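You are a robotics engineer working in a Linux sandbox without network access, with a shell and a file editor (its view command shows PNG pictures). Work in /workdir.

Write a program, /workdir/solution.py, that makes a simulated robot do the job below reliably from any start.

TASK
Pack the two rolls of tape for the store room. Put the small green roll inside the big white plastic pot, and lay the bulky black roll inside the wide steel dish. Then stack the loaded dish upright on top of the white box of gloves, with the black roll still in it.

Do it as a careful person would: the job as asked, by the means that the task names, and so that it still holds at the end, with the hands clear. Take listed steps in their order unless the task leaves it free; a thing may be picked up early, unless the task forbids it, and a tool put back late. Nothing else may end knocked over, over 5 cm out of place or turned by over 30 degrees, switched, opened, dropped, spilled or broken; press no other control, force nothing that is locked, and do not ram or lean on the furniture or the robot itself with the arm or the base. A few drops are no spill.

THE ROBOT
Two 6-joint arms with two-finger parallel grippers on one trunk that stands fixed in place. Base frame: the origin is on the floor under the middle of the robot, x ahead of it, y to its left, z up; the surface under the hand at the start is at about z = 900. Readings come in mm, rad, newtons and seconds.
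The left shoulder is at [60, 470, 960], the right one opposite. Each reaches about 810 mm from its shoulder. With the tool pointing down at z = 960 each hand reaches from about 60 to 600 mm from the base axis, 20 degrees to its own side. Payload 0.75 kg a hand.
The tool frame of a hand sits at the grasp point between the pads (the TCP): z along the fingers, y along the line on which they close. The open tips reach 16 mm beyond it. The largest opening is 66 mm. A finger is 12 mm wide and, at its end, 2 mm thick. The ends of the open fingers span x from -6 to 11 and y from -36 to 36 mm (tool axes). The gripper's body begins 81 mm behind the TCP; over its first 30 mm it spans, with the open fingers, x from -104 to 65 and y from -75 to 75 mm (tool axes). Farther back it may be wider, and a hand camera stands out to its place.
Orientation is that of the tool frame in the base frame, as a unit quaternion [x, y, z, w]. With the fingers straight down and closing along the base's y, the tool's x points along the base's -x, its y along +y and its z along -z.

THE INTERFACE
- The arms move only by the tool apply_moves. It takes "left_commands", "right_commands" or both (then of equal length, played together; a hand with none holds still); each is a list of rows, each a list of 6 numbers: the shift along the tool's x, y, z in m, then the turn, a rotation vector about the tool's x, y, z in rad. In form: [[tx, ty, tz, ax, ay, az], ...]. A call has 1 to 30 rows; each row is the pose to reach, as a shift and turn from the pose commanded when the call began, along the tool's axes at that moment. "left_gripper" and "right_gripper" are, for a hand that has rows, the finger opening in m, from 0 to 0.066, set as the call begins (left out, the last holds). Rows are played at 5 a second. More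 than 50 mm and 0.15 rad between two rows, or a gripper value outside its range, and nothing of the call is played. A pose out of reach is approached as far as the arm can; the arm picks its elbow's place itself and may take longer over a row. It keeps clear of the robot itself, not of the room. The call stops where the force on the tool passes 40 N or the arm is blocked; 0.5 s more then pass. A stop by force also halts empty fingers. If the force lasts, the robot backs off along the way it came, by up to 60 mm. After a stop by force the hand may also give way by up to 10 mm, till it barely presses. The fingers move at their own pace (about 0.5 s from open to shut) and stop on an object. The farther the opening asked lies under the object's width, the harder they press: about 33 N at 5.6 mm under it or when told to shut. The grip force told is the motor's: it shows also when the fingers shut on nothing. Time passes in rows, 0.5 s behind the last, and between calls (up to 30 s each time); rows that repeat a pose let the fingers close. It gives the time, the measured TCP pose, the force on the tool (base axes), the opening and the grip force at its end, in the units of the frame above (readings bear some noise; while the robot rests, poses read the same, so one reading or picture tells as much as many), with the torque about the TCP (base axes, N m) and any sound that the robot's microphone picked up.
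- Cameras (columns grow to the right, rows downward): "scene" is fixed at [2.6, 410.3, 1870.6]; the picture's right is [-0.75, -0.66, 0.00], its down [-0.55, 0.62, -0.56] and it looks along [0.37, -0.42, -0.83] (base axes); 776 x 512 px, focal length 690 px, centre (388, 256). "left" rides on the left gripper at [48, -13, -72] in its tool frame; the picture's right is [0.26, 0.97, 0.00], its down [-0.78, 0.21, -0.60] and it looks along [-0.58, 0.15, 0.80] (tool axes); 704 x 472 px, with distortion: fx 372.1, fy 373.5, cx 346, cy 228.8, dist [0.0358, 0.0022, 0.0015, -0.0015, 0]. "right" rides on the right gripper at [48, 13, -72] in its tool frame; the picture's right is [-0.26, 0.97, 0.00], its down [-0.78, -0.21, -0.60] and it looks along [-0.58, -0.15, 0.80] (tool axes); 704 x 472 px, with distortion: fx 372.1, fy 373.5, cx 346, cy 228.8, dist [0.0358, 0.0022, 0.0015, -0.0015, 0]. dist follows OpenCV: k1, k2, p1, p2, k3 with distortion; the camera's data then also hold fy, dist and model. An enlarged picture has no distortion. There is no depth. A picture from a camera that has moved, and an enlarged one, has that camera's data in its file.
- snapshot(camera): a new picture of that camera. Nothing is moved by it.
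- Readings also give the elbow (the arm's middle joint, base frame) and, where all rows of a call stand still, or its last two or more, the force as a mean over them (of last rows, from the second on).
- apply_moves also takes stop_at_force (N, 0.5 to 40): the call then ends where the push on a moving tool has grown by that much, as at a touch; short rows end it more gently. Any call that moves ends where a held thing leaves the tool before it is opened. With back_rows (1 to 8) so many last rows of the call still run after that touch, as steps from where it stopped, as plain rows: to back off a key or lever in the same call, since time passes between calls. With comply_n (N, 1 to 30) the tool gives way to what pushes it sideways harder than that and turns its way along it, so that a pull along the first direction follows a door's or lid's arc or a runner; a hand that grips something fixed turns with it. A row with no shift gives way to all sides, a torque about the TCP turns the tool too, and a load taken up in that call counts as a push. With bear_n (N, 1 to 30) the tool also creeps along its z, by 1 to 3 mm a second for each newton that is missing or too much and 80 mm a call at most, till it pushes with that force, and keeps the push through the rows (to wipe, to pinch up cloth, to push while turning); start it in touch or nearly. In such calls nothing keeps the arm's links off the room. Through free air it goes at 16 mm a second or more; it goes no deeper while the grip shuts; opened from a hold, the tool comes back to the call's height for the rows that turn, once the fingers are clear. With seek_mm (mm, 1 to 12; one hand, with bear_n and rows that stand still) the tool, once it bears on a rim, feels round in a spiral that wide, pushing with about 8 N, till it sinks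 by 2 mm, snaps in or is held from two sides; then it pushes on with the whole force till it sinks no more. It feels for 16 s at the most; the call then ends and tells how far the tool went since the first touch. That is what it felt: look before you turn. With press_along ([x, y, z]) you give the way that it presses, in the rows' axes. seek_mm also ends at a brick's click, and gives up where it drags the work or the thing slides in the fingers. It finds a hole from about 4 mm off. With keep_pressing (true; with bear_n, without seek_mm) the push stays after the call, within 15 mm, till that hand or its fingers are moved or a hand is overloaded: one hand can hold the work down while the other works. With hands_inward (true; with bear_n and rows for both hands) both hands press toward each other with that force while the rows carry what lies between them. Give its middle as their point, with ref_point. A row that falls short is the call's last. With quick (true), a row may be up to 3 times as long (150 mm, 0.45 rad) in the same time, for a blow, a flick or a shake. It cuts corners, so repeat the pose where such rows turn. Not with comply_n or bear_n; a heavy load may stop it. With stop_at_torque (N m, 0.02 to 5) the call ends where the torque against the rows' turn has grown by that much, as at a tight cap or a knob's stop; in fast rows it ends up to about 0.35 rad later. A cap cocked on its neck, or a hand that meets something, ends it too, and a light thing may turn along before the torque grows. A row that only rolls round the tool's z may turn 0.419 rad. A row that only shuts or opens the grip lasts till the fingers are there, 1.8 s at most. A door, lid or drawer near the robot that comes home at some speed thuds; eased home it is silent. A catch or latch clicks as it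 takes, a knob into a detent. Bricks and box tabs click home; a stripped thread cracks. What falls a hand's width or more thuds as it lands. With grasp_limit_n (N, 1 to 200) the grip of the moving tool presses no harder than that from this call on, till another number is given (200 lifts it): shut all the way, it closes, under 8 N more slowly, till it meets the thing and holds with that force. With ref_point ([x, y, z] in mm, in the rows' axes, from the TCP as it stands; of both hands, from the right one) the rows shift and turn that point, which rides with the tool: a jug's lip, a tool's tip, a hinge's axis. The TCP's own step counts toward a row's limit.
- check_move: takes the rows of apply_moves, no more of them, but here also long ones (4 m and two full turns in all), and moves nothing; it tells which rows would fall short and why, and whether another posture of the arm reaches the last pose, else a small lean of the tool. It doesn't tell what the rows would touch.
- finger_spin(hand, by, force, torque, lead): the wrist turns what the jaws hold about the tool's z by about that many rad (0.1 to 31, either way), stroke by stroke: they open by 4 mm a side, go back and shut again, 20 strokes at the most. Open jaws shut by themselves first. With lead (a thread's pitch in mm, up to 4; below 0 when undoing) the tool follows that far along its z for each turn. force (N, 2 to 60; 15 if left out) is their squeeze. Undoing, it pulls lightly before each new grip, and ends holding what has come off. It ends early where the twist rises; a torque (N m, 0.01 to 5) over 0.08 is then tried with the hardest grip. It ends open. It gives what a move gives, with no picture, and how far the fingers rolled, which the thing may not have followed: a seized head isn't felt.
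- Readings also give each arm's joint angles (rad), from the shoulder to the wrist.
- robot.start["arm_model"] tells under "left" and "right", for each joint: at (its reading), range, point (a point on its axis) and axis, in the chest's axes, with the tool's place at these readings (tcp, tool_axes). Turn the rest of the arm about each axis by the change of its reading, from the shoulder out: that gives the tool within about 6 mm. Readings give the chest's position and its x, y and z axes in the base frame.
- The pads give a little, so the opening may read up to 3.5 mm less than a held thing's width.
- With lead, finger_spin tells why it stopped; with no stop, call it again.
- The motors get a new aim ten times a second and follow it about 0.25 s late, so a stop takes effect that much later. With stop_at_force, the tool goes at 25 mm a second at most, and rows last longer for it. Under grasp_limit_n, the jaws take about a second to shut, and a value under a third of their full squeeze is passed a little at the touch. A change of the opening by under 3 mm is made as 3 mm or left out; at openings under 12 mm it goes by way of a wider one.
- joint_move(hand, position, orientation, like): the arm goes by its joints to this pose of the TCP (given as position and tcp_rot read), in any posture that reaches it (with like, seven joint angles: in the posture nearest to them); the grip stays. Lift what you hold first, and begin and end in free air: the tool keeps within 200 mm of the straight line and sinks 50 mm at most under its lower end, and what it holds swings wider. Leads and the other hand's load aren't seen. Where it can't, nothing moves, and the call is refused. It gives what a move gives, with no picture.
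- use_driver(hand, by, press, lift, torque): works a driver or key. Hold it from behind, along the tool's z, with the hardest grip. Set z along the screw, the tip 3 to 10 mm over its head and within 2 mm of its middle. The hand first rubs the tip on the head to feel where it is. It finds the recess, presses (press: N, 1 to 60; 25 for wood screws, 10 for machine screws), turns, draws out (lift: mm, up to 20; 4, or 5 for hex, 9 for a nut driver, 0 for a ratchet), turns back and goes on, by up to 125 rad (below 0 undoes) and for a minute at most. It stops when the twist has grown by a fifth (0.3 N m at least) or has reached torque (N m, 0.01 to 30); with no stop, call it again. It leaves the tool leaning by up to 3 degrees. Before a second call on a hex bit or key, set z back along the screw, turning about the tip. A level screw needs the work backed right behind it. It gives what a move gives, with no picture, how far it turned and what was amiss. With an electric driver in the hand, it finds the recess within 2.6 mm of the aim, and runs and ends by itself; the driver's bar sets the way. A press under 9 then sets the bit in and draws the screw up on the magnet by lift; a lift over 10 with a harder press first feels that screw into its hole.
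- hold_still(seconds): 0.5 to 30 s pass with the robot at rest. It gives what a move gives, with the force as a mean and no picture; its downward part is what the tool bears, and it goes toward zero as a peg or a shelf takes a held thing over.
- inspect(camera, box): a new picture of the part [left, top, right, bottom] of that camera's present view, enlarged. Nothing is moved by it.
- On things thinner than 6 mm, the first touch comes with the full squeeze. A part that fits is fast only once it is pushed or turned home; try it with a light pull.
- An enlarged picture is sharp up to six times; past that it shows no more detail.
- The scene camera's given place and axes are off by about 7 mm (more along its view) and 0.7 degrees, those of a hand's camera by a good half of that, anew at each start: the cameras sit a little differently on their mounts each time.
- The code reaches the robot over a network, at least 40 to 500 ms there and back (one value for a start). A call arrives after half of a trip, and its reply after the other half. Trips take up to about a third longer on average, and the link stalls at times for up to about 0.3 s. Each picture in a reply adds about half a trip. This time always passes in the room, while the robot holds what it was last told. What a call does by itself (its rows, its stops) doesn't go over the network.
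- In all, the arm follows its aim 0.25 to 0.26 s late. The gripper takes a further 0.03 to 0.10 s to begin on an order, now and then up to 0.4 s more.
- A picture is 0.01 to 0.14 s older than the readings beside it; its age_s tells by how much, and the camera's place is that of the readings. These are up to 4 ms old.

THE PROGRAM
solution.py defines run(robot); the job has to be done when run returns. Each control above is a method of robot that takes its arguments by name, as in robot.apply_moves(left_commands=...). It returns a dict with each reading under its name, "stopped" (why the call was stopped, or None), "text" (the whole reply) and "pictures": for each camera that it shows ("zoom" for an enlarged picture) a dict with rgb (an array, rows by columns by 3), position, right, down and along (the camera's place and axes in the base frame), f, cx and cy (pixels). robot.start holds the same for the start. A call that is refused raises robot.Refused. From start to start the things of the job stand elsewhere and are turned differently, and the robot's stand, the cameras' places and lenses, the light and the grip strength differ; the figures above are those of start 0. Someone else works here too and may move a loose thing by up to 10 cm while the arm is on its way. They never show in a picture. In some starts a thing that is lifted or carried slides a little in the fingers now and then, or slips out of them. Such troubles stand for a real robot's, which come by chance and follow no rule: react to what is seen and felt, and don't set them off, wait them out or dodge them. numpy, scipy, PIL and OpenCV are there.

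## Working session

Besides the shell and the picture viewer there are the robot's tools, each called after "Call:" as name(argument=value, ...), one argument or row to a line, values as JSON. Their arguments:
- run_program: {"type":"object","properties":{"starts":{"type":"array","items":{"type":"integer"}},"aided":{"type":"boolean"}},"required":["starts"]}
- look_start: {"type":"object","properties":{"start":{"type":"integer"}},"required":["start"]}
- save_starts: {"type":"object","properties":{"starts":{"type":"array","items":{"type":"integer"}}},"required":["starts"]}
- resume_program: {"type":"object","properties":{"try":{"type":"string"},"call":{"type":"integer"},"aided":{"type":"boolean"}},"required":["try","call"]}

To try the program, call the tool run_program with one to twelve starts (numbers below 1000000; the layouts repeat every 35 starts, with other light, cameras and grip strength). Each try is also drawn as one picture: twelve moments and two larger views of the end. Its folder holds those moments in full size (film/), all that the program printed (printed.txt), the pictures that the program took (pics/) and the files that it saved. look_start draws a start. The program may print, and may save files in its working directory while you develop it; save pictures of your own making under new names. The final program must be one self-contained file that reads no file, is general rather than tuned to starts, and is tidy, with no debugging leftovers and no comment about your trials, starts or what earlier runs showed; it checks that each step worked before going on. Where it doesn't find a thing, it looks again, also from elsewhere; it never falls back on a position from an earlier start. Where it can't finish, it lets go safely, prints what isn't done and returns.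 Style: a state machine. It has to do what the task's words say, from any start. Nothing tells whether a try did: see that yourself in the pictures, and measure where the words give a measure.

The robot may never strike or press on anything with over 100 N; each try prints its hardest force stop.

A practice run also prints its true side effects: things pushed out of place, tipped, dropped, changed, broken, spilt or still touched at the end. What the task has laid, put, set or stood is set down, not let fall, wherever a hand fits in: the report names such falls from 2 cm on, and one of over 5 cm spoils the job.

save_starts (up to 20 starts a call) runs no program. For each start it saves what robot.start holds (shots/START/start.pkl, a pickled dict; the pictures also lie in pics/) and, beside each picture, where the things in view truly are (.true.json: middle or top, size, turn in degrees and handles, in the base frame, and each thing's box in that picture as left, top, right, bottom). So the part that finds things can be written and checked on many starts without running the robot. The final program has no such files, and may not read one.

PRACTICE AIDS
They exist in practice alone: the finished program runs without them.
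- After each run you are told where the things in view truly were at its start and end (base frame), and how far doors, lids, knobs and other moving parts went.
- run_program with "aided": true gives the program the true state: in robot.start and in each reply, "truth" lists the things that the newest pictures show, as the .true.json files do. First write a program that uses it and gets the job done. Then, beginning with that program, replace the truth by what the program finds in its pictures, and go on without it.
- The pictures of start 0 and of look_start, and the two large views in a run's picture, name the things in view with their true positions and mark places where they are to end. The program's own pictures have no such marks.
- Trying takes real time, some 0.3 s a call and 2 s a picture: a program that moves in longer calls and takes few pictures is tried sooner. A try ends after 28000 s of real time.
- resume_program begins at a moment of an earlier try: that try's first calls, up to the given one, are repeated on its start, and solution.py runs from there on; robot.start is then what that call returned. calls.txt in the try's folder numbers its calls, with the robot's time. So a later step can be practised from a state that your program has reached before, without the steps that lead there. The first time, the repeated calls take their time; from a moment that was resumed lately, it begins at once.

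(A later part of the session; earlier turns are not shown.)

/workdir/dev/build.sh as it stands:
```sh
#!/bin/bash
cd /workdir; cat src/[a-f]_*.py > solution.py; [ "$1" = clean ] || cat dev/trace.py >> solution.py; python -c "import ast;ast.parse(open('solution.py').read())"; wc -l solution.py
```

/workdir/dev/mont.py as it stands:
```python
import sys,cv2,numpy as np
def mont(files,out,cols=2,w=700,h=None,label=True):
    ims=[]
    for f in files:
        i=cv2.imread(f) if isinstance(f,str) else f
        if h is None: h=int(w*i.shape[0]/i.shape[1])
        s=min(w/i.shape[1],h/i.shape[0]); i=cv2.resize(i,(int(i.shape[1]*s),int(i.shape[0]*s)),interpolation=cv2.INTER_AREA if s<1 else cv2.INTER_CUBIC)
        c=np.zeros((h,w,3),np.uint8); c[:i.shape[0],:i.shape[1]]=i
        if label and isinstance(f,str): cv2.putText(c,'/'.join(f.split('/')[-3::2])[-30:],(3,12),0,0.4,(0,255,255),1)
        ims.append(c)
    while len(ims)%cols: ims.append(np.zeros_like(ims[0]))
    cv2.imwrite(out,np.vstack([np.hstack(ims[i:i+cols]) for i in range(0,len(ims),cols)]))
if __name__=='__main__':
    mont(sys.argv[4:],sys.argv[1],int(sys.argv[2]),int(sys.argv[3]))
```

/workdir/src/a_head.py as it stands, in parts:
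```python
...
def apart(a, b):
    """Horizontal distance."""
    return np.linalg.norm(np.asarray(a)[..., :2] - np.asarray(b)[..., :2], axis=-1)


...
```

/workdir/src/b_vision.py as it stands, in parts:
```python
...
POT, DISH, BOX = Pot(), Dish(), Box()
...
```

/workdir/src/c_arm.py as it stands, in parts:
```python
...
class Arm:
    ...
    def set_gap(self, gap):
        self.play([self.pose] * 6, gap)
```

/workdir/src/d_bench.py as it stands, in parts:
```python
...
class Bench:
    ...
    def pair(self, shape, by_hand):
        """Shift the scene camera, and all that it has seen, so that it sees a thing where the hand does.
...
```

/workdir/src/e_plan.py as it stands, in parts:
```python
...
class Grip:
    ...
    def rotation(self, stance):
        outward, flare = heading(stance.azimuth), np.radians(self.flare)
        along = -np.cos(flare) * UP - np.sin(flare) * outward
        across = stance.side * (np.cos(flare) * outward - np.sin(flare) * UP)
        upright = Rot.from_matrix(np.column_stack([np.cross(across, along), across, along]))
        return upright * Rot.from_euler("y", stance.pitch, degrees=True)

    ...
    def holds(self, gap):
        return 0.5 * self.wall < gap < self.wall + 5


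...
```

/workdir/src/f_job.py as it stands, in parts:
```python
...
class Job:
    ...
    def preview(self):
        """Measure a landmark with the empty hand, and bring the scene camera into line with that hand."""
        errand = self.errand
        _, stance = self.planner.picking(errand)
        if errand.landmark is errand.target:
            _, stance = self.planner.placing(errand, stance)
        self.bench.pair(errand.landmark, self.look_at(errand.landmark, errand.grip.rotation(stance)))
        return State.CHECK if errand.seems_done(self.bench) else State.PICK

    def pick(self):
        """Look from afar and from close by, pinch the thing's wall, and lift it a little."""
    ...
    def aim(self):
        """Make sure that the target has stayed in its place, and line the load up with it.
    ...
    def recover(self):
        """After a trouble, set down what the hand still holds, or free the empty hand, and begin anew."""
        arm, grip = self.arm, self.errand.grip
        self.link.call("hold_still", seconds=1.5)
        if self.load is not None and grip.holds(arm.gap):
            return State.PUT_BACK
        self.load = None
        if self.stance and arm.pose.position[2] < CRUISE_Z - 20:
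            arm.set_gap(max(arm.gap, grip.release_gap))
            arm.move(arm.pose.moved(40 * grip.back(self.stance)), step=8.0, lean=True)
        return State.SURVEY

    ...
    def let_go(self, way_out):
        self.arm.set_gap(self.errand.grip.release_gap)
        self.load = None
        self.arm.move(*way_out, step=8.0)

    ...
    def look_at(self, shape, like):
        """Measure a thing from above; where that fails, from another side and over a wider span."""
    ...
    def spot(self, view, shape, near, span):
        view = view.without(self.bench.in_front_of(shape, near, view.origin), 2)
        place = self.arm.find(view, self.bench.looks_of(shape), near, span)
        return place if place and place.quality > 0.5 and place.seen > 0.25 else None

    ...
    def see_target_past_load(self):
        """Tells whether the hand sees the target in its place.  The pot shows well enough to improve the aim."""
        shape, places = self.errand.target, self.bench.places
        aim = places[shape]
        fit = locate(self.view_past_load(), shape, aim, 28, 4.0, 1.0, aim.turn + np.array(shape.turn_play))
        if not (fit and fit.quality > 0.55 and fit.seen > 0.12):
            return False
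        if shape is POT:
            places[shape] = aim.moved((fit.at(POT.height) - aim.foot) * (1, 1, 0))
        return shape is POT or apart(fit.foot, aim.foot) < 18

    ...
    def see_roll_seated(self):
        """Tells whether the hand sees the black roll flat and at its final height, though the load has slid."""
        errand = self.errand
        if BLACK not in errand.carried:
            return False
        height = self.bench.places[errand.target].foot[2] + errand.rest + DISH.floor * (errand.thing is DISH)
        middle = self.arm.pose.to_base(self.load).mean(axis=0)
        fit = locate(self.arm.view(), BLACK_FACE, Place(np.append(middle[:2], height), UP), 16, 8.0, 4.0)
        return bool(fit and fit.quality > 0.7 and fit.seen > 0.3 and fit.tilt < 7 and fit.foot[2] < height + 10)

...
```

```bash
cd /workdir; cat runs/016_start8/trace.txt | cut -c1-330
```

```text
[0] t0 SURVEY green roll left 
   scene black roll [ 388.6 -317.2  900. ] tilt0.0 q0.97 s1.00  TRUE [377.0, -301.0] z900.0 t0
   scene dish [428.   43.3 900. ] tilt0.0 q0.95 s1.00  TRUE [416.0, 56.0] z900.0 t0
   scene box of gloves [654.1  56.8 900. ] tilt0.0 q0.77 s1.00  TRUE [640.0, 70.0] z900.0 t0
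   scene pot [401.7 260.3 900. ] tilt0.0 q0.86 s1.00  TRUE [391.0, 271.0] z900.0 t0
   scene green roll [626.8 243.5 900. ] tilt0.0 q0.99 s1.00  TRUE [613.0, 255.0] z900.0 t0
[7] t3 PREVIEW green roll left 
   [9] hand green roll [609.  267.1 882.7] tilt4.2 q0.99 s1.00 near [626.8 243.5 900. ]  TRUE [613.0, 255.0] z900.0 t0
   [10] search green roll none
   shift [-12.    9.8   0. ]
[10] t19 PICK green roll left 
   [13] hand green roll [622.  259.3 893.5] tilt4.5 q1.00 s1.00 near [614.8 253.2 890.7]  TRUE [613.0, 255.0] z900.0 t0
   [16] hand green roll [611.4 252.4 892.5] tilt2.4 q0.99 s0.81 near [607.8 253.4 889.5]  TRUE [613.0, 255.0] z900.0 t0
   [19] last green roll [613.9 253.8 893.8] tilt0.1 q0.99 s0.73 d [-0.   0.3  0.2]
   feel False 930:3.7/6 921:-0.0/6 921:-3.1/-1 914:1.3/2 xy [-0.5  0.8]
   gap 15.5 grip 33 [591.5 241.5 912.7]
   hold gap 15.5 [589.8 242.5 928.5]  TRUE [606.0, 257.0] z914.0 t2  TRUE [391.0, 271.0] z900.0 t0
[30] t50 CARRY green roll left Stance(azimuth=225, side=1, pitch=24)
   glance [ 0. 25. 30.]
   hold gap 15.5 [ 396.5  282.4 1123. ]  TRUE [385.0, 298.0] z1092.0 t21  TRUE [391.0, 271.0] z900.0 t0
[37] t68 AIM green roll left 
   [38] confirm pot [392.9 274.5 897.5] tilt0.2 q0.97 s0.27 aim [389.7 270.  895. ] 28  TRUE [391.0, 271.0] z900.0 t0
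   hold gap 15.5 [ 392.4  264.9 1081. ]  TRUE [381.0, 280.0] z1048.0 t23  TRUE [391.0, 271.0] z900.0 t0
[40] t70 SET_DOWN green roll left Stance(azimuth=285, side=1, pitch=0)
   feel True 1068:0.1/6 1058:3.0/6 1048:3.5/5 1038:2.6/6 1016:3.8/5 996:0.1/7 980:-0.9/6 970:0.6/6 964:-0.1/4 960:0.6/6 956:1.6/13 956:1.5/17 xy [ 0.3 -0.5]
   hold gap 15.5 [392.6 264.8 957. ]  TRUE [381.0, 279.0] z924.0 t23  TRUE [391.0, 271.0] z900.0 t0
   gap 21.4 grip 0 [392.9 265.2 957.1]
[55] t92 CHECK green roll left 
[58] t95 SURVEY green roll left 
[61] t104 PREVIEW black roll right 
   [64] hand dish [415.5  60.4 903.6] tilt1.0 q0.77 s0.99 near [416.   53.1 900. ]  TRUE [416.0, 56.0] z900.0 t0
   shift [-13.7  13.7   0. ]
[65] t113 PICK black roll right 
   [68] hand black roll [ 378.7 -300.1  901. ] tilt0.9 q0.96 s0.99 near [ 375.  -303.5  900. ]  TRUE [377.0, -301.0] z900.0 t0
   [71] hand black roll None near [ 375.6 -298.9  900.6]  TRUE [439.0, -356.0] z900.0 t0
While laying the black roll inside the dish: the black roll is no longer under the hand.
[71] t131 RECOVER black roll right 
   gap 66.1 grip 0 [ 421.6 -302.2 1001.2]
[74] t137 SURVEY black roll right 
   scene black roll [ 437.8 -360.1  900. ] tilt0.0 q0.97 s1.00  TRUE [439.0, -356.0] z900.0 t0
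[78] t142 PREVIEW black roll right 
   [81] hand dish [411.1  58.1 902.4] tilt1.1 q0.85 s0.96 near [414.3  57.  902.1]  TRUE [416.0, 56.0] z900.0 t0
   shift [-13.1  13.9   0. ]
[82] t152 PICK black roll right 
   [84] hand black roll [ 441.1 -359.   900.4] tilt1.2 q0.94 s1.00 near [ 438.4 -359.9  900. ]  TRUE [439.0, -356.0] z900.0 t0
   [87] hand black roll [ 437.1 -352.9  902.6] tilt0.6 q0.92 s0.77 near [ 437.8 -355.8  901.1]  TRUE [439.0, -356.0] z900.0 t0
   [93] last black roll [ 438.2 -353.3  901.8] tilt0.0 q0.99 s0.69 d [ 0.1  0.2 -0.6]
   feel True 967:7.2/4 958:5.3/7 939:-0.7/7 932:4.1/10 932:3.7/15 xy [2.6 0.7]
   gap 24.5 grip 33 [ 425.6 -398.2  935.3]
While laying the black roll inside the dish: the fingers have not closed on the wall of the black roll.
[99] t177 RECOVER black roll right 
   gap 27.5 grip 0 [ 425.8 -398.3  936. ]
[102] t183 SURVEY black roll right 
   scene black roll [ 425.8 -362.4  900. ] tilt0.0 q0.85 s1.00  TRUE [426.0, -360.0] z900.0 t0
[106] t192 PREVIEW black roll right 
   [109] hand dish [413.8  59.2 902.7] tilt0.5 q0.84 s0.97 near [414.9  57.2 902.4]  TRUE [416.0, 56.0] z900.0 t0
   shift [-13.8  14.3   0. ]
[110] t202 PICK black roll right 
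   [113] hand black roll [ 427.3 -358.8  901. ] tilt0.3 q0.92 s1.00 near [ 425. -362.  900.]  TRUE [426.0, -360.0] z900.0 t0
   [116] hand black roll [ 425.  -357.9  898.3] tilt0.3 q0.93 s0.78 near [ 426.3 -358.8  900.9]  TRUE [426.0, -360.0] z900.0 t0
   [118] last black roll [ 424.5 -358.   897.7] tilt0.1 q0.98 s0.71 d [ 0.   0.1 -0.5]
   feel True 963:0.7/6 954:-1.0/6 935:0.7/6 928:5.1/17 xy [ 1.  -1.4]
   gap 23.2 grip 33 [ 394.1 -324.5  931.7]
   hold gap 23.0 [ 388.4 -321.9  947.9]  TRUE [423.0, -352.0] z911.0 t3  TRUE [416.0, 56.0] z900.0 t0
[125] t227 CARRY black roll right Stance(azimuth=135, side=1, pitch=36)
   glance [-21.7  12.5   0. ]
   hold gap 23.0 [ 414.9   26.  1011.9]  TRUE [393.0, 59.0] z973.0 t2  TRUE [416.0, 56.0] z900.0 t0
[130] t237 AIM black roll right 
   [131] confirm dish [411.1  58.5 902.4] tilt0.3 q0.89 s0.22 aim [414.1  57.6 902.2] 28  TRUE [416.0, 56.0] z900.0 t0
   hold gap 23.0 [ 435.3   19.  1000.1]  TRUE [414.0, 52.0] z962.0 t1  TRUE [416.0, 56.0] z900.0 t0
[136] t243 SET_DOWN black roll right Stance(azimuth=300, side=1, pitch=36)
   feel True 996:3.3/2 986:5.0/1 977:9.6/2 971:9.9/4 965:-0.8/0 960:-0.5/-3 956:2.1/5 953:1.4/-1 950:2.4/5 947:4.3/9 947:4.1/15 xy [-0.1  1.8]
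   hold gap 23.0 [435.5  16.7 951.3]  TRUE [414.0, 49.0] z912.0 t2  TRUE [414.0, 54.0] z898.0 t2
   gap 28.1 grip 0 [435.5  16.7 951.6]
[150] t262 CHECK black roll right 
   [153] hand black roll [412.1  50.3 916.4] tilt0.4 q0.91 s1.00 near [414.1  57.6 916.2]  TRUE [416.0, 49.0] z914.0 t0
   [153] confirm dish [410.6  55.2 901.8] tilt0.4 q0.99 s0.47 aim [412.   50.3 902.4] 8  TRUE [415.0, 53.0] z900.0 t0
[153] t266 SURVEY black roll right 
   scene black roll [412.8  53.6 916.6] tilt0.0 q0.74 s1.00  TRUE [416.0, 49.0] z914.0 t0
[156] t274 PREVIEW dish left 
   [159] hand box of gloves [637.9  63.8 887.3] tilt0.5 q0.90 s0.79 near [640.2  71.2 900. ]  TRUE [640.0, 70.0] z900.0 t0
   shift [-15.7   5.    0. ]
[160] t282 PICK dish left 
   [162] hand black roll [424.6  51.5 913.5] tilt1.4 q0.99 s1.00 near [411.   44.4 916.6]  TRUE [416.0, 49.0] z914.0 t0
   [162] confirm dish [424.4  55.2 899.6] tilt1.3 q0.93 s0.45 aim [424.8  51.2 899.5] 8  TRUE [415.0, 53.0] z900.0 t0
   [165] hand black roll [409.2  63.2 912.4] tilt1.6 q0.86 s0.24 near [422.2  54.6 911.1]  TRUE [416.0, 49.0] z914.0 t0
While stacking the loaded dish on the box of gloves: the dish is no longer under the hand.
[165] t294 RECOVER dish left 
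   gap 66.1 grip 0 [504.  103.5 984.2]
[168] t301 SURVEY dish left 
[171] t308 PREVIEW dish left 
   [173] hand box of gloves [646.3  70.8 891.8] tilt0.5 q0.68 s0.90 near [638.4  61.9 888.9]  TRUE [640.0, 70.0] z900.0 t0
   shift [-7.9 12.4  0. ]
[174] t315 PICK dish left 
   [176] hand black roll [421.3  53.  911.1] tilt0.6 q0.99 s1.00 near [418.7  51.7 916.6]  TRUE [416.0, 49.0] z914.0 t0
   [176] confirm dish [420.6  57.  897.3] tilt0.5 q0.87 s0.45 aim [421.2  52.9 897.1] 8  TRUE [415.0, 53.0] z900.0 t0
   [179] hand black roll [429.4  49.8 922.5] tilt2.6 q0.95 s0.75 near [421.6  54.6 910.6]  TRUE [416.0, 49.0] z914.0 t0
   [179] confirm dish [430.7  53.2 908.5] tilt2.6 q0.40 s0.12 aim [429.4  53.8 908.5] 4  TRUE [415.0, 53.0] z900.0 t0
   [185] last black roll [424.7  48.6 920.6] tilt0.1 q0.42 s0.72 d [-1.7 -1.8 -0.1]
   feel False 968:4.7/6 959:1.6/6 948:4.1/7 941:1.9/8 xy [-0.4 -1.5]
   gap 3.2 grip 34 [391.5  -5.7 938.5]
   hold gap 3.4 [392.5  -4.  947.6]  TRUE [414.0, 57.0] z905.0 t5  TRUE [640.0, 70.0] z900.0 t0
[196] t347 CARRY dish left Stance(azimuth=240, side=-1, pitch=-46)
   glance [-12.5  21.7   0. ]
   hold gap 3.4 [ 561.1   76.  1058.8]  TRUE [626.0, 104.0] z1031.0 t6  TRUE [640.0, 70.0] z900.0 t0
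[200] t352 AIM dish left 
   [201] confirm box of gloves [625.7  75.8 890.7] tilt0.2 q0.63 s0.20 aim [646.2  69.2 892.1] 28  TRUE [640.0, 70.0] z900.0 t0
   [202] search box of gloves none
While stacking the loaded dish on the box of gloves: the box of gloves is not seen under the hand.
[202] t352 RECOVER dish left 
[203] t358 PUT_BACK dish left 
   hold gap 3.4 [391.   -5.4 986.8]  TRUE [414.0, 56.0] z943.0 t5  TRUE [640.0, 70.0] z900.0 t0
   feel True 971:5.6/1(940,t4) 967:0.3/2(931,t4) 963:0.6/2(927,t4) 959:-0.3/0(923,t4) 955:-0.0/1(919,t4) 951:0.1/2(915,t4) 947:-0.9/1(909,t4) 943:-0.1/0(906,t4) 939:0.7/1(903,t4) 935:3.2/2(904,t6) 931:5.7/7(906,t9) 931:5.5/9(906,t9) xy [-0.5 -1.7]
   gap 15.3 grip 2 [391.3  -8.9 936.1]
[231] t381 SURVEY dish left 
   scene black roll [426.8  50.6 900. ] tilt0.0 q0.74 s1.00  TRUE [416.0, 57.0] z914.0 t0
   scene dish [419.1  52.6 900. ] tilt0.0 q0.97 s0.67  TRUE [415.0, 53.0] z900.0 t0
[236] t389 PREVIEW dish left 
   [238] hand box of gloves [637.7  72.8 883.5] tilt2.5 q0.76 s0.83 near [646.2  69.2 892.1]  TRUE [640.0, 70.0] z900.0 t0
   shift [-7.9 14.1  0. ]
[239] t398 PICK dish left 
   [241] hand black roll [421.3  62.8 910.5] tilt0.3 q0.99 s1.00 near [420.4  58.4 914. ]  TRUE [416.0, 57.0] z914.0 t0
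   [241] confirm dish [420.4  58.2 896.5] tilt0.3 q0.94 s0.41 aim [421.2  62.8 896.5] 8  TRUE [415.0, 53.0] z900.0 t0
   [244] hand black roll [429.9  59.1 921.2] tilt2.5 q0.98 s0.64 near [422.1  62.8 910.9]  TRUE [416.0, 57.0] z914.0 t0
   [244] confirm dish [430.8  53.8 907.1] tilt2.5 q0.57 s0.19 aim [429.7  54.5 907.2] 4  TRUE [415.0, 53.0] z900.0 t0
   [247] last black roll [426.4  55.7 920.1] tilt0.0 q0.37 s0.65 d [-0.5 -3.5  0.9]
   feel False 966:-0.2/6 958:1.1/6 946:0.2/6 940:-0.7/5 xy [ 0.6 -0.6]
   gap 3.2 grip 33 [391.2  -7.8 937.7]
   hold gap 3.4 [388.3  -3.3 938.6]  TRUE [410.0, 58.0] z897.0 t6  TRUE [640.0, 70.0] z900.0 t0
[254] t422 CARRY dish left Stance(azimuth=240, side=-1, pitch=-46)
   glance [-12.5  21.7   0. ]
   hold gap 3.6 [ 562.7   77.8 1058.9]  TRUE [627.0, 106.0] z1032.0 t6  TRUE [640.0, 70.0] z900.0 t0
[258] t428 AIM dish left 
   [259] confirm box of gloves [629.4  72.  889.5] tilt0.2 q0.80 s0.21 aim [646.2  71.  890.7] 28  TRUE [640.0, 70.0] z900.0 t0
   hold gap 3.6 [ 576.    59.5 1032.5]  TRUE [641.0, 89.0] z1004.0 t7  TRUE [640.0, 70.0] z900.0 t0
[261] t430 SET_DOWN dish left Stance(azimuth=195, side=-1, pitch=-46)
   feel True 1024:1.3/-6(1008,t6) 1017:4.1/0(1001,t5) 1011:-1.8/-2(988,t3) 1006:1.7/3(986,t3) 1002:-0.3/2(979,t3) 999:-0.6/1(976,t3) 996:0.6/3(974,t3) 993:-0.9/2(969,t3) 990:1.7/3(969,t4) 987:3.2/1(969,t4) 984:5.1/7(969,t4) 984:4.6/5(969,t5) xy [ 0.2 -1.3]
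   hold gap 3.2 [575.4  57.7 988.9]  TRUE [641.0, 88.0] z961.0 t5  TRUE [640.0, 70.0] z900.0 t0
   gap 14.9 grip 0 [575.3  58.  987.4]
[288] t449 CHECK dish left 
   [291] hand black roll [637.   88.2 964.7] tilt3.5 q0.83 s1.00 near [646.2  71.  970.7]  TRUE [645.0, 89.0] z980.0 t0
   [291] confirm dish [632.9  85.7 950.7] tilt3.4 q0.70 s0.21 aim [636.2  88.3 950.7] 8  TRUE [640.0, 87.0] z966.0 t0
[291] t452 FINISH dish left 
All done.
  left: min elbow 59 maxF 28 F*sin p90 11.6 max 15.4
  right: min elbow 59 maxF 30 F*sin p90 12.8 max 15.9
```

```bash
cd /workdir; head -42 runs/016_start34/trace.txt | cut -c1-260; echo; grep -n "" runs/016_start12/trace.txt | sed -n '28,62p' | cut -c1-300
```

```text
[0] t0 SURVEY green roll left 
   scene black roll [ 323.9 -170.8  900. ] tilt0.0 q0.97 s0.97  TRUE [331.0, -153.0] z900.0 t0
   scene dish [381.6  -1.  900. ] tilt0.0 q0.94 s1.00  TRUE [390.0, 20.0] z900.0 t0
   scene box of gloves [528.   95.1 900. ] tilt0.0 q0.76 s0.95  TRUE [540.0, 120.0] z900.0 t0
   scene pot [379.8 159.4 900. ] tilt0.0 q0.83 s0.94  TRUE [390.0, 186.0] z900.0 t0
   [6] search green roll none
[6] t3 SEARCH green roll left 
   [14] hand green roll [443.6 391.3 900.8] tilt1.9 q0.96 s1.00 near [444. 390. 900.]  TRUE [439.0, 377.0] z900.0 t0
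[14] t24 SURVEY green roll left 
   [16] search green roll none
[16] t28 PREVIEW green roll left 
   [18] hand green roll [434.9 385.8 896.8] tilt2.6 q0.97 s1.00 near [440.8 382.  895.8]  TRUE [439.0, 377.0] z900.0 t0
   [19] search green roll none
   shift [0. 0. 0.]
[19] t36 PICK green roll left 
   [21] hand green roll [441.  378.6 898.5] tilt0.2 q0.96 s1.00 near [439.9 378.3 898.1]  TRUE [439.0, 377.0] z900.0 t0
   [25] hand green roll [441.1 378.5 900.9] tilt1.1 q0.96 s0.88 near [440.4 378.7 898.5]  TRUE [439.0, 377.0] z900.0 t0
   [28] last green roll [439.5 377.8 900.2] tilt0.0 q0.96 s0.76 d [-0.3 -0.5 -0.2]
   feel False 938:0.5/6 929:-0.2/6 929:-0.5/7 922:0.3/5 xy [ 0.  -0.3]
   gap 12.6 grip 33 [416.7 387.  921.6]
   hold gap 12.6 [412.8 388.5 944.9]  TRUE [433.0, 379.0] z921.0 t2  TRUE [390.0, 186.0] z900.0 t0
[35] t64 CARRY green roll left Stance(azimuth=165, side=1, pitch=0)
   scene pot [379.3 166.5 900. ] tilt0.0 q0.66 s0.74  TRUE [390.0, 186.0] z900.0 t0
   glance [-25.   0.   0.]
   hold gap 12.6 [ 356.4  178.1 1095.8]  TRUE [358.0, 152.0] z1072.0 t6  TRUE [390.0, 186.0] z900.0 t0
[39] t71 AIM green roll left 
   [40] confirm pot [394.  186.1 900.9] tilt0.6 q0.50 s0.42 aim [379.3 166.5 900. ] 28  TRUE [390.0, 186.0] z900.0 t0
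   hold gap 12.6 [ 377.   175.3 1085.8]  TRUE [379.0, 149.0] z1062.0 t5  TRUE [390.0, 186.0] z900.0 t0
[46] t77 SET_DOWN green roll left Stance(azimuth=105, side=1, pitch=0)
   feel True 1072:0.0/-3 1062:-1.8/-9 1052:4.4/6 1042:5.5/19 xy [ 1.1 -2.1]
   hold gap 12.9 [ 381.3  173.9 1048. ]  TRUE [382.0, 149.0] z1025.0 t6  TRUE [390.0, 185.0] z899.0 t1
While putting the green roll inside the pot: the green roll has not come to rest at the height expected.
[52] t85 RECOVER green roll left 
[53] t87 PUT_BACK green roll left 
   hold gap 12.6 [415.5 380.9 980.6]  TRUE [438.0, 376.0] z958.0 t6  TRUE [390.0, 186.0] z900.0 t0
   feel True 952:5.0/6 948:-0.4/6 944:-1.5/2 940:0.7/6 936:0.7/6 932:-0.5/6 928:0.5/6 924:-0.3/6 920:1.5/14 920:1.4/15 916:5.1/20 xy [1.7 0.1]
   gap 21.0 grip 1 [414.4 381.6 916.4]
[68] t111 SURVEY green roll left 
   [71] search green roll none
[71] t117 SEARCH green roll left 
   [79] hand green roll [441.5 381.6 896.4] tilt1.0 q0.98 s1.00 near [438. 381. 900.]  TRUE [435.0, 379.0] z900.0 t0
[79] t130 SURVEY green roll left 

28:[54] t75 CHECK green roll left 
29:[56] t76 SURVEY green roll left 
30:[58] t81 PREVIEW black roll right 
31:   [60] hand dish [395.4 -67.2 898.7] tilt2.3 q0.95 s0.94 near [404.3 -60.4 900. ]  TRUE [405.0, -67.0] z900.0 t0
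32:   [62] hand dish [401.6 -67.7 902.5] tilt1.3 q0.96 s0.95 near [403.4 -68.8 900.8]  TRUE [405.0, -67.0] z900.0 t0
33:   [65] hand dish [408.8 -68.3 902.4] tilt1.7 q0.96 s0.83 near [405.7 -68.6 904.3]  TRUE [405.0, -67.0] z900.0 t0
34:   shift [4.7 3.2 0. ]
35:[66] t97 PICK black roll right 
36:   [69] hand black roll [ 399.6 -261.3  900.7] tilt1.3 q1.00 s0.97 near [ 400.6 -266.8  900. ]  TRUE [402.0, -264.0] z900.0 t0
37:   [71] hand black roll [ 399.  -264.7  901.1] tilt0.5 q0.96 s0.97 near [ 401.  -266.   901.3]  TRUE [402.0, -264.0] z900.0 t0
38:   [73] hand black roll [ 399.9 -263.5  902.4] tilt0.5 q0.95 s0.96 near [ 401.  -264.4  901.4]  TRUE [402.0, -264.0] z900.0 t0
39:   [76] hand black roll [ 403.2 -262.2  904. ] tilt1.5 q0.99 s0.48 near [ 401.5 -262.9  902.7]  TRUE [402.0, -264.0] z900.0 t0
40:   [82] last black roll [ 401.3 -264.   903.3] tilt0.0 q1.00 s0.38 d [ 0.2 -0.3  0. ]
41:   feel False 970:5.0/7 961:0.8/7 942:1.3/8 935:-1.1/7 xy [0.7 0.7]
42:   gap 19.3 grip 22 [ 359.2 -242.6  933.1]
43:   hold gap 18.9 [ 353.4 -245.5  953. ]  TRUE [396.0, -267.0] z917.0 t2  TRUE [405.0, -67.0] z900.0 t0
44:[89] t135 CARRY black roll right Stance(azimuth=150, side=-1, pitch=12)
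45:   glance [ 43.3 -25.    0. ]
46:   hold gap 18.3 [ 402.7  -86.1 1022.8]  TRUE [450.0, -83.0] z939.0 t20  TRUE [405.0, -67.0] z900.0 t0
47:[93] t140 AIM black roll right 
48:   [94] confirm dish [402.3 -72.5 905. ] tilt0.3 q0.80 s0.18 aim [403.2 -70.3 902.2] 28  TRUE [405.0, -67.0] z900.0 t0
49:   hold gap 18.3 [ 358.4  -57.7 1006.4]  TRUE [405.0, -54.0] z923.0 t19  TRUE [405.0, -67.0] z900.0 t0
50:[98] t145 SET_DOWN black roll right Stance(azimuth=165, side=-1, pitch=12)
51:   feel True 997:1.9/2 987:6.8/-2 978:7.6/1 972:10.5/7 972:3.4/7 966:3.1/15 xy [0.7 0.7]
52:   hold gap 17.2 [356.9 -60.4 969.6]  TRUE [404.0, -64.0] z914.0 t0  TRUE [405.0, -67.0] z900.0 t0
53:   [106] confirm black roll [401.8 -65.9 909.5] tilt1.9 q0.59 s0.17 aim [403.6 -69.3 916.2] 16  TRUE [404.0, -64.0] z914.0 t0
54:While laying the black roll inside the dish: the black roll has not come to rest at the height expected.
55:[107] t156 RECOVER black roll right 
56:[108] t158 PUT_BACK black roll right 
57:   hold gap 17.2 [ 382.5 -305.7  985. ]  TRUE [401.0, -264.0] z925.0 t2  TRUE [405.0, -67.0] z900.0 t0
58:   feel True 965:-2.4/1 961:-2.3/-1 957:1.5/-0 953:3.8/4 949:7.0/16 xy [0.8 0.7]
59:   gap 28.3 grip 0 [ 379.6 -306.9  952.2]
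60:[117] t174 SURVEY black roll right 
61:   scene black roll [ 398.8 -267.1  900. ] tilt0.0 q0.96 s1.00  TRUE [400.0, -264.0] z900.0 t0
62:[121] t178 PREVIEW black roll right 
```

```bash
cd /workdir; cat dev/r1.py dev/pic.py; ls runs/016_start34/pics | head -40; sed -n 1,50p runs/016_start34/calls.txt | cut -c1-100
```

```text
# replay hand pictures: r1.py run side shape file...
import sys; sys.path.insert(0,'/workdir/dev')
from lib import *
def load(run,name):
    d=json.load(open(f'/workdir/runs/{run}/pics/{name}.json')); d['rgb']=cv2.imread(f'/workdir/runs/{run}/pics/{name}.png')[...,::-1].copy(); return d
def tool_of(pic,side):
    c=HandCamera(side); A=np.array([pic['right'],pic['down'],pic['along']])
    R=Rot.align_vectors(A,c.axes)[0]; return np.array(pic['position'])-R.apply(c.nominal),R
if __name__=='__main__':
    run='010_start2'; cam=HandCamera(-1); ims=[]
    for n,sh,near in [('000_right',None,None),('088_right',DISH,[310,-45,900]),('092_right',BLACK,[313,-317,900]),('096_right',BLACK,[313,-317,900]),('096_right',BLACK_FACE,[313,-317,900]),('146_right',BLACK_FACE,[313,-41,914]),('150_right',BLACK_FACE,[313,-41,914])]:
        pic=load(run,n); p,R=tool_of(pic,-1)
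        c2=HandCamera(-1); c2.view(pic,p,R,66.0)
        v=cam.view(pic,p,R,66.0); print(n,p,cam.origin,cam.quality,'fresh',c2.origin,c2.quality)
        if sh:
            f=locate(v,sh,Place(np.array(near,float),UP),30,12,5); print('   ',f.foot,f.tilt,f.quality,f.seen,f.up*57)
            ims.append(draw(v,[(sh,f,(0,0,255))]))
    mont(ims,'view/a.png',2,704)
# pic.py run n1 n2 ... : montage of pictures by trace call number
import sys,glob,os; sys.path.insert(0,'/workdir/dev')
from mont import mont
import cv2,numpy as np
fs=[]
for a in sys.argv[1:]:
    if '_start' in a and ':' not in a: run=a; continue
    fs.append(f'/workdir/runs/{run}/pics/{a}.png')
mont(fs,'/workdir/view/a.png',2 if len(fs)<=6 else 3,704 if len(fs)<=6 else 520)
000_left.json
000_left.png
000_right.json
000_right.png
000_scene.json
000_scene.png
002_scene.json
002_scene.png
003_zoom.json
003_zoom.png
004_zoom.json
004_zoom.png
005_zoom.json
005_zoom.png
007_zoom.json
007_zoom.png
009_left.json
009_left.png
012_left.json
012_left.png
014_left.json
014_left.png
017_left.json
017_left.png
019_scene.json
019_scene.png
022_left.json
022_left.png
023_scene.json
023_scene.png
025_left.json
025_left.png
030_left.json
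030_left.png
034_left.json
034_left.png
043_scene.json
043_scene.png
044_scene.json
044_scene.png
1 3.3 s apply_moves
2 3.5 s snapshot
3 4.5 s inspect
4 5.8 s inspect
5 10.4 s inspect
6 11.7 s inspect
7 15.1 s apply_moves
8 15.3 s snapshot
9 17.7 s apply_moves
10 17.9 s snapshot
11 20.3 s apply_moves
12 20.6 s snapshot
13 24.4 s apply_moves
14 24.7 s snapshot
15 27.9 s apply_moves
16 28.1 s snapshot
17 35.9 s apply_moves
18 36.1 s snapshot
19 36.6 s snapshot
20 39.3 s apply_moves
21 39.5 s snapshot
22 46.2 s apply_moves
23 47.9 s apply_moves
24 50.6 s apply_moves
25 50.8 s snapshot
26 52.8 s apply_moves
27 54.0 s apply_moves
28 54.1 s snapshot
29 55.8 s apply_moves
30 57.1 s apply_moves
31 58.3 s apply_moves
32 59.6 s apply_moves
33 61.7 s apply_moves
34 64.0 s apply_moves
35 64.2 s snapshot
36 64.5 s snapshot
37 65.3 s snapshot
38 70.8 s apply_moves
39 71.0 s snapshot
40 71.3 s snapshot
41 71.7 s snapshot
42 73.4 s apply_moves
43 73.6 s snapshot
44 74.9 s apply_moves
45 76.0 s apply_moves
46 77.1 s apply_moves
47 78.6 s apply_moves
48 80.1 s apply_moves
49 81.4 s apply_moves
50 82.9 s apply_moves
```

```bash
cd /workdir; ls runs/016_start34/pics | grep png | tr '\n' ' '; cat dev/lib.py dev/mont.py
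```

```text
000_left.png 000_right.png 000_scene.png 002_scene.png 003_zoom.png 004_zoom.png 005_zoom.png 007_zoom.png 009_left.png 012_left.png 014_left.png 017_left.png 019_scene.png 022_left.png 023_scene.png 025_left.png 030_left.png 034_left.png 043_scene.png 044_scene.png 045_left.png 048_scene.png 049_left.png 050_scene.png 052_scene.png 061_scene.png 066_scene.png 086_scene.png 088_left.png 090_left.png 093_left.png 095_left.png 098_scene.png 102_left.png 103_scene.png 107_left.png 112_left.png 119_left.png 128_scene.png 129_scene.png 130_left.png 132_scene.png 133_left.png 134_scene.png 135_left.png 137_scene.png 138_left.png 140_scene.png 155_scene.png 159_left.png 163_scene.png 166_right.png 168_scene.png 169_zoom.png 171_right.png 174_right.png 177_right.png 184_scene.png 185_scene.png 186_right.png 188_scene.png 189_right.png 191_scene.png 208_scene.png 213_right.png 215_scene.png 216_zoom.png 219_left.png 220_scene.png 222_left.png 225_left.png 227_left.png 235_scene.png 236_scene.png 237_left.png 240_scene.png 241_left.png 242_scene.png 244_scene.png 248_scene.png 250_scene.png 252_scene.png 254_scene.png 256_scene.png 258_scene.png 260_scene.png 262_scene.png 264_scene.png 266_scene.png 267_scene.png 272_left.png import pickle,json,sys,glob,time
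sys.path.insert(0,'/workdir/dev')
exec(''.join(open(f).read() for f in sorted(glob.glob('/workdir/src/[ab]_*.py'))))
from mont import mont
np.set_printoptions(suppress=True,precision=1,linewidth=200)
NAMES=dict(green='insulating tape',pot='waste water pot',black='duct tape',dish='steel parts dish',box='box of nitrile gloves')
SH=dict(green=GREEN,pot=POT,black=BLACK,dish=DISH,box=BOX)
def truth(things):
    T={t['name']:t for t in things}
    return {k:Place(np.array([*T[v]['centre'][:2],T[v]['foot_top_z'][0]]),UP,T[v]['yaw'] if k=='box' else 0) for k,v in NAMES.items() if v in T}
def draw(view,items,im=None):
    if im is None:
        im=np.ascontiguousarray((255*(view.rgb[...,::-1]/255)**0.8).astype(np.uint8)); im[view.usable<.5,0]+=40
    for sh,pl,col in items:
        if pl is None: continue
        for e in visible_edges(view,sh,pl):
            for u in view.project(pl.rotation.apply(e.points)+pl.foot):
                if abs(u).max()<3000: cv2.circle(im,(int(u[0]*16+8)-8,int(u[1]*16+8)-8),12,col,-1,cv2.LINE_AA,4)
        u=view.project(pl.at(sh.height))
        if abs(u).max()<3000: cv2.putText(im,'%.2f'%pl.quality,(int(u[0])-15,int(u[1])),0,0.5,(0,255,255),1)
    return im
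import sys,cv2,numpy as np
def mont(files,out,cols=2,w=700,h=None,label=True):
    ims=[]
    for f in files:
        i=cv2.imread(f) if isinstance(f,str) else f
        if h is None: h=int(w*i.shape[0]/i.shape[1])
        s=min(w/i.shape[1],h/i.shape[0]); i=cv2.resize(i,(int(i.shape[1]*s),int(i.shape[0]*s)),interpolation=cv2.INTER_AREA if s<1 else cv2.INTER_CUBIC)
        c=np.zeros((h,w,3),np.uint8); c[:i.shape[0],:i.shape[1]]=i
        if label and isinstance(f,str): cv2.putText(c,'/'.join(f.split('/')[-3::2])[-30:],(3,12),0,0.4,(0,255,255),1)
        ims.append(c)
    while len(ims)%cols: ims.append(np.zeros_like(ims[0]))
    cv2.imwrite(out,np.vstack([np.hstack(ims[i:i+cols]) for i in range(0,len(ims),cols)]))
if __name__=='__main__':
    mont(sys.argv[4:],sys.argv[1],int(sys.argv[2]),int(sys.argv[3]))
```

```bash
cd /workdir; python dev/pic.py 016_start34 000_scene 049_left
```

```text
(no output)
```

View /workdir/view/a.png

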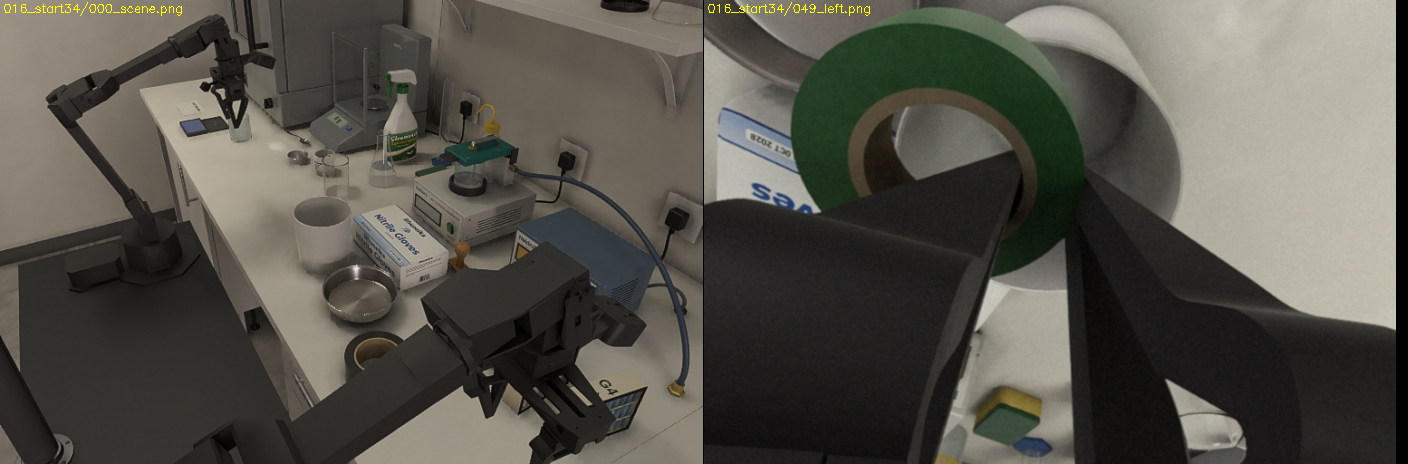

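```bash
cd /workdir; cat > /tmp/e.py <<'E'
import sys; sys.path.insert(0,'/workdir/dev'); from sub import *
sub(P,"return 0.5 * self.wall < gap < self.wall + 5","return 0.5 * self.wall < gap < self.wall + 9")
sub(J,"""        self.bench.pair(errand.landmark, self.look_at(errand.landmark, errand.grip.rotation(stance)))
""","""        self.bench.pair(errand.landmark, self.look_at(errand.landmark, errand.grip.rotation(stance)))
        if not self.bench.paired:
            self.bench.pair(errand.target, self.look_at(errand.target, errand.grip.rotation(stance)))
""")
sub(J,"""        self.arm.set_gap(self.errand.grip.release_gap)
        self.load = None""","""        self.arm.set_gap(max(self.errand.grip.release_gap, self.arm.gap + 6))
        self.load = None""")
sub(J,"arm.set_gap(max(arm.gap, grip.release_gap))","arm.set_gap(max(arm.gap + 6, grip.release_gap))")
sub(J,"""        return place if place and place.quality > 0.5 and place.seen > 0.25 else None""",
"""        return place if place and place.quality > 0.5 and place.seen * place.quality > 0.13 else None""")
sub(J,"""        if not (fit and fit.quality > 0.55 and fit.seen > 0.12):
            return False""","""        if not (fit and fit.quality > (0.45 if fit.seen > 0.3 else 0.55) and fit.seen > 0.12):
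            return False""")
sub(J,"apart(fit.foot, aim.foot) < 18","apart(fit.foot, aim.foot) < (26 if shape is BOX else 18)")
sub(J,"fit.quality > 0.7 and fit.seen > 0.3 and fit.tilt < 7","fit.quality > 0.55 and fit.seen > 0.15 and fit.tilt < 7")
E
python /tmp/e.py; dev/build.sh; cp -r src dev/src_017
```

```text
1806 solution.py
```

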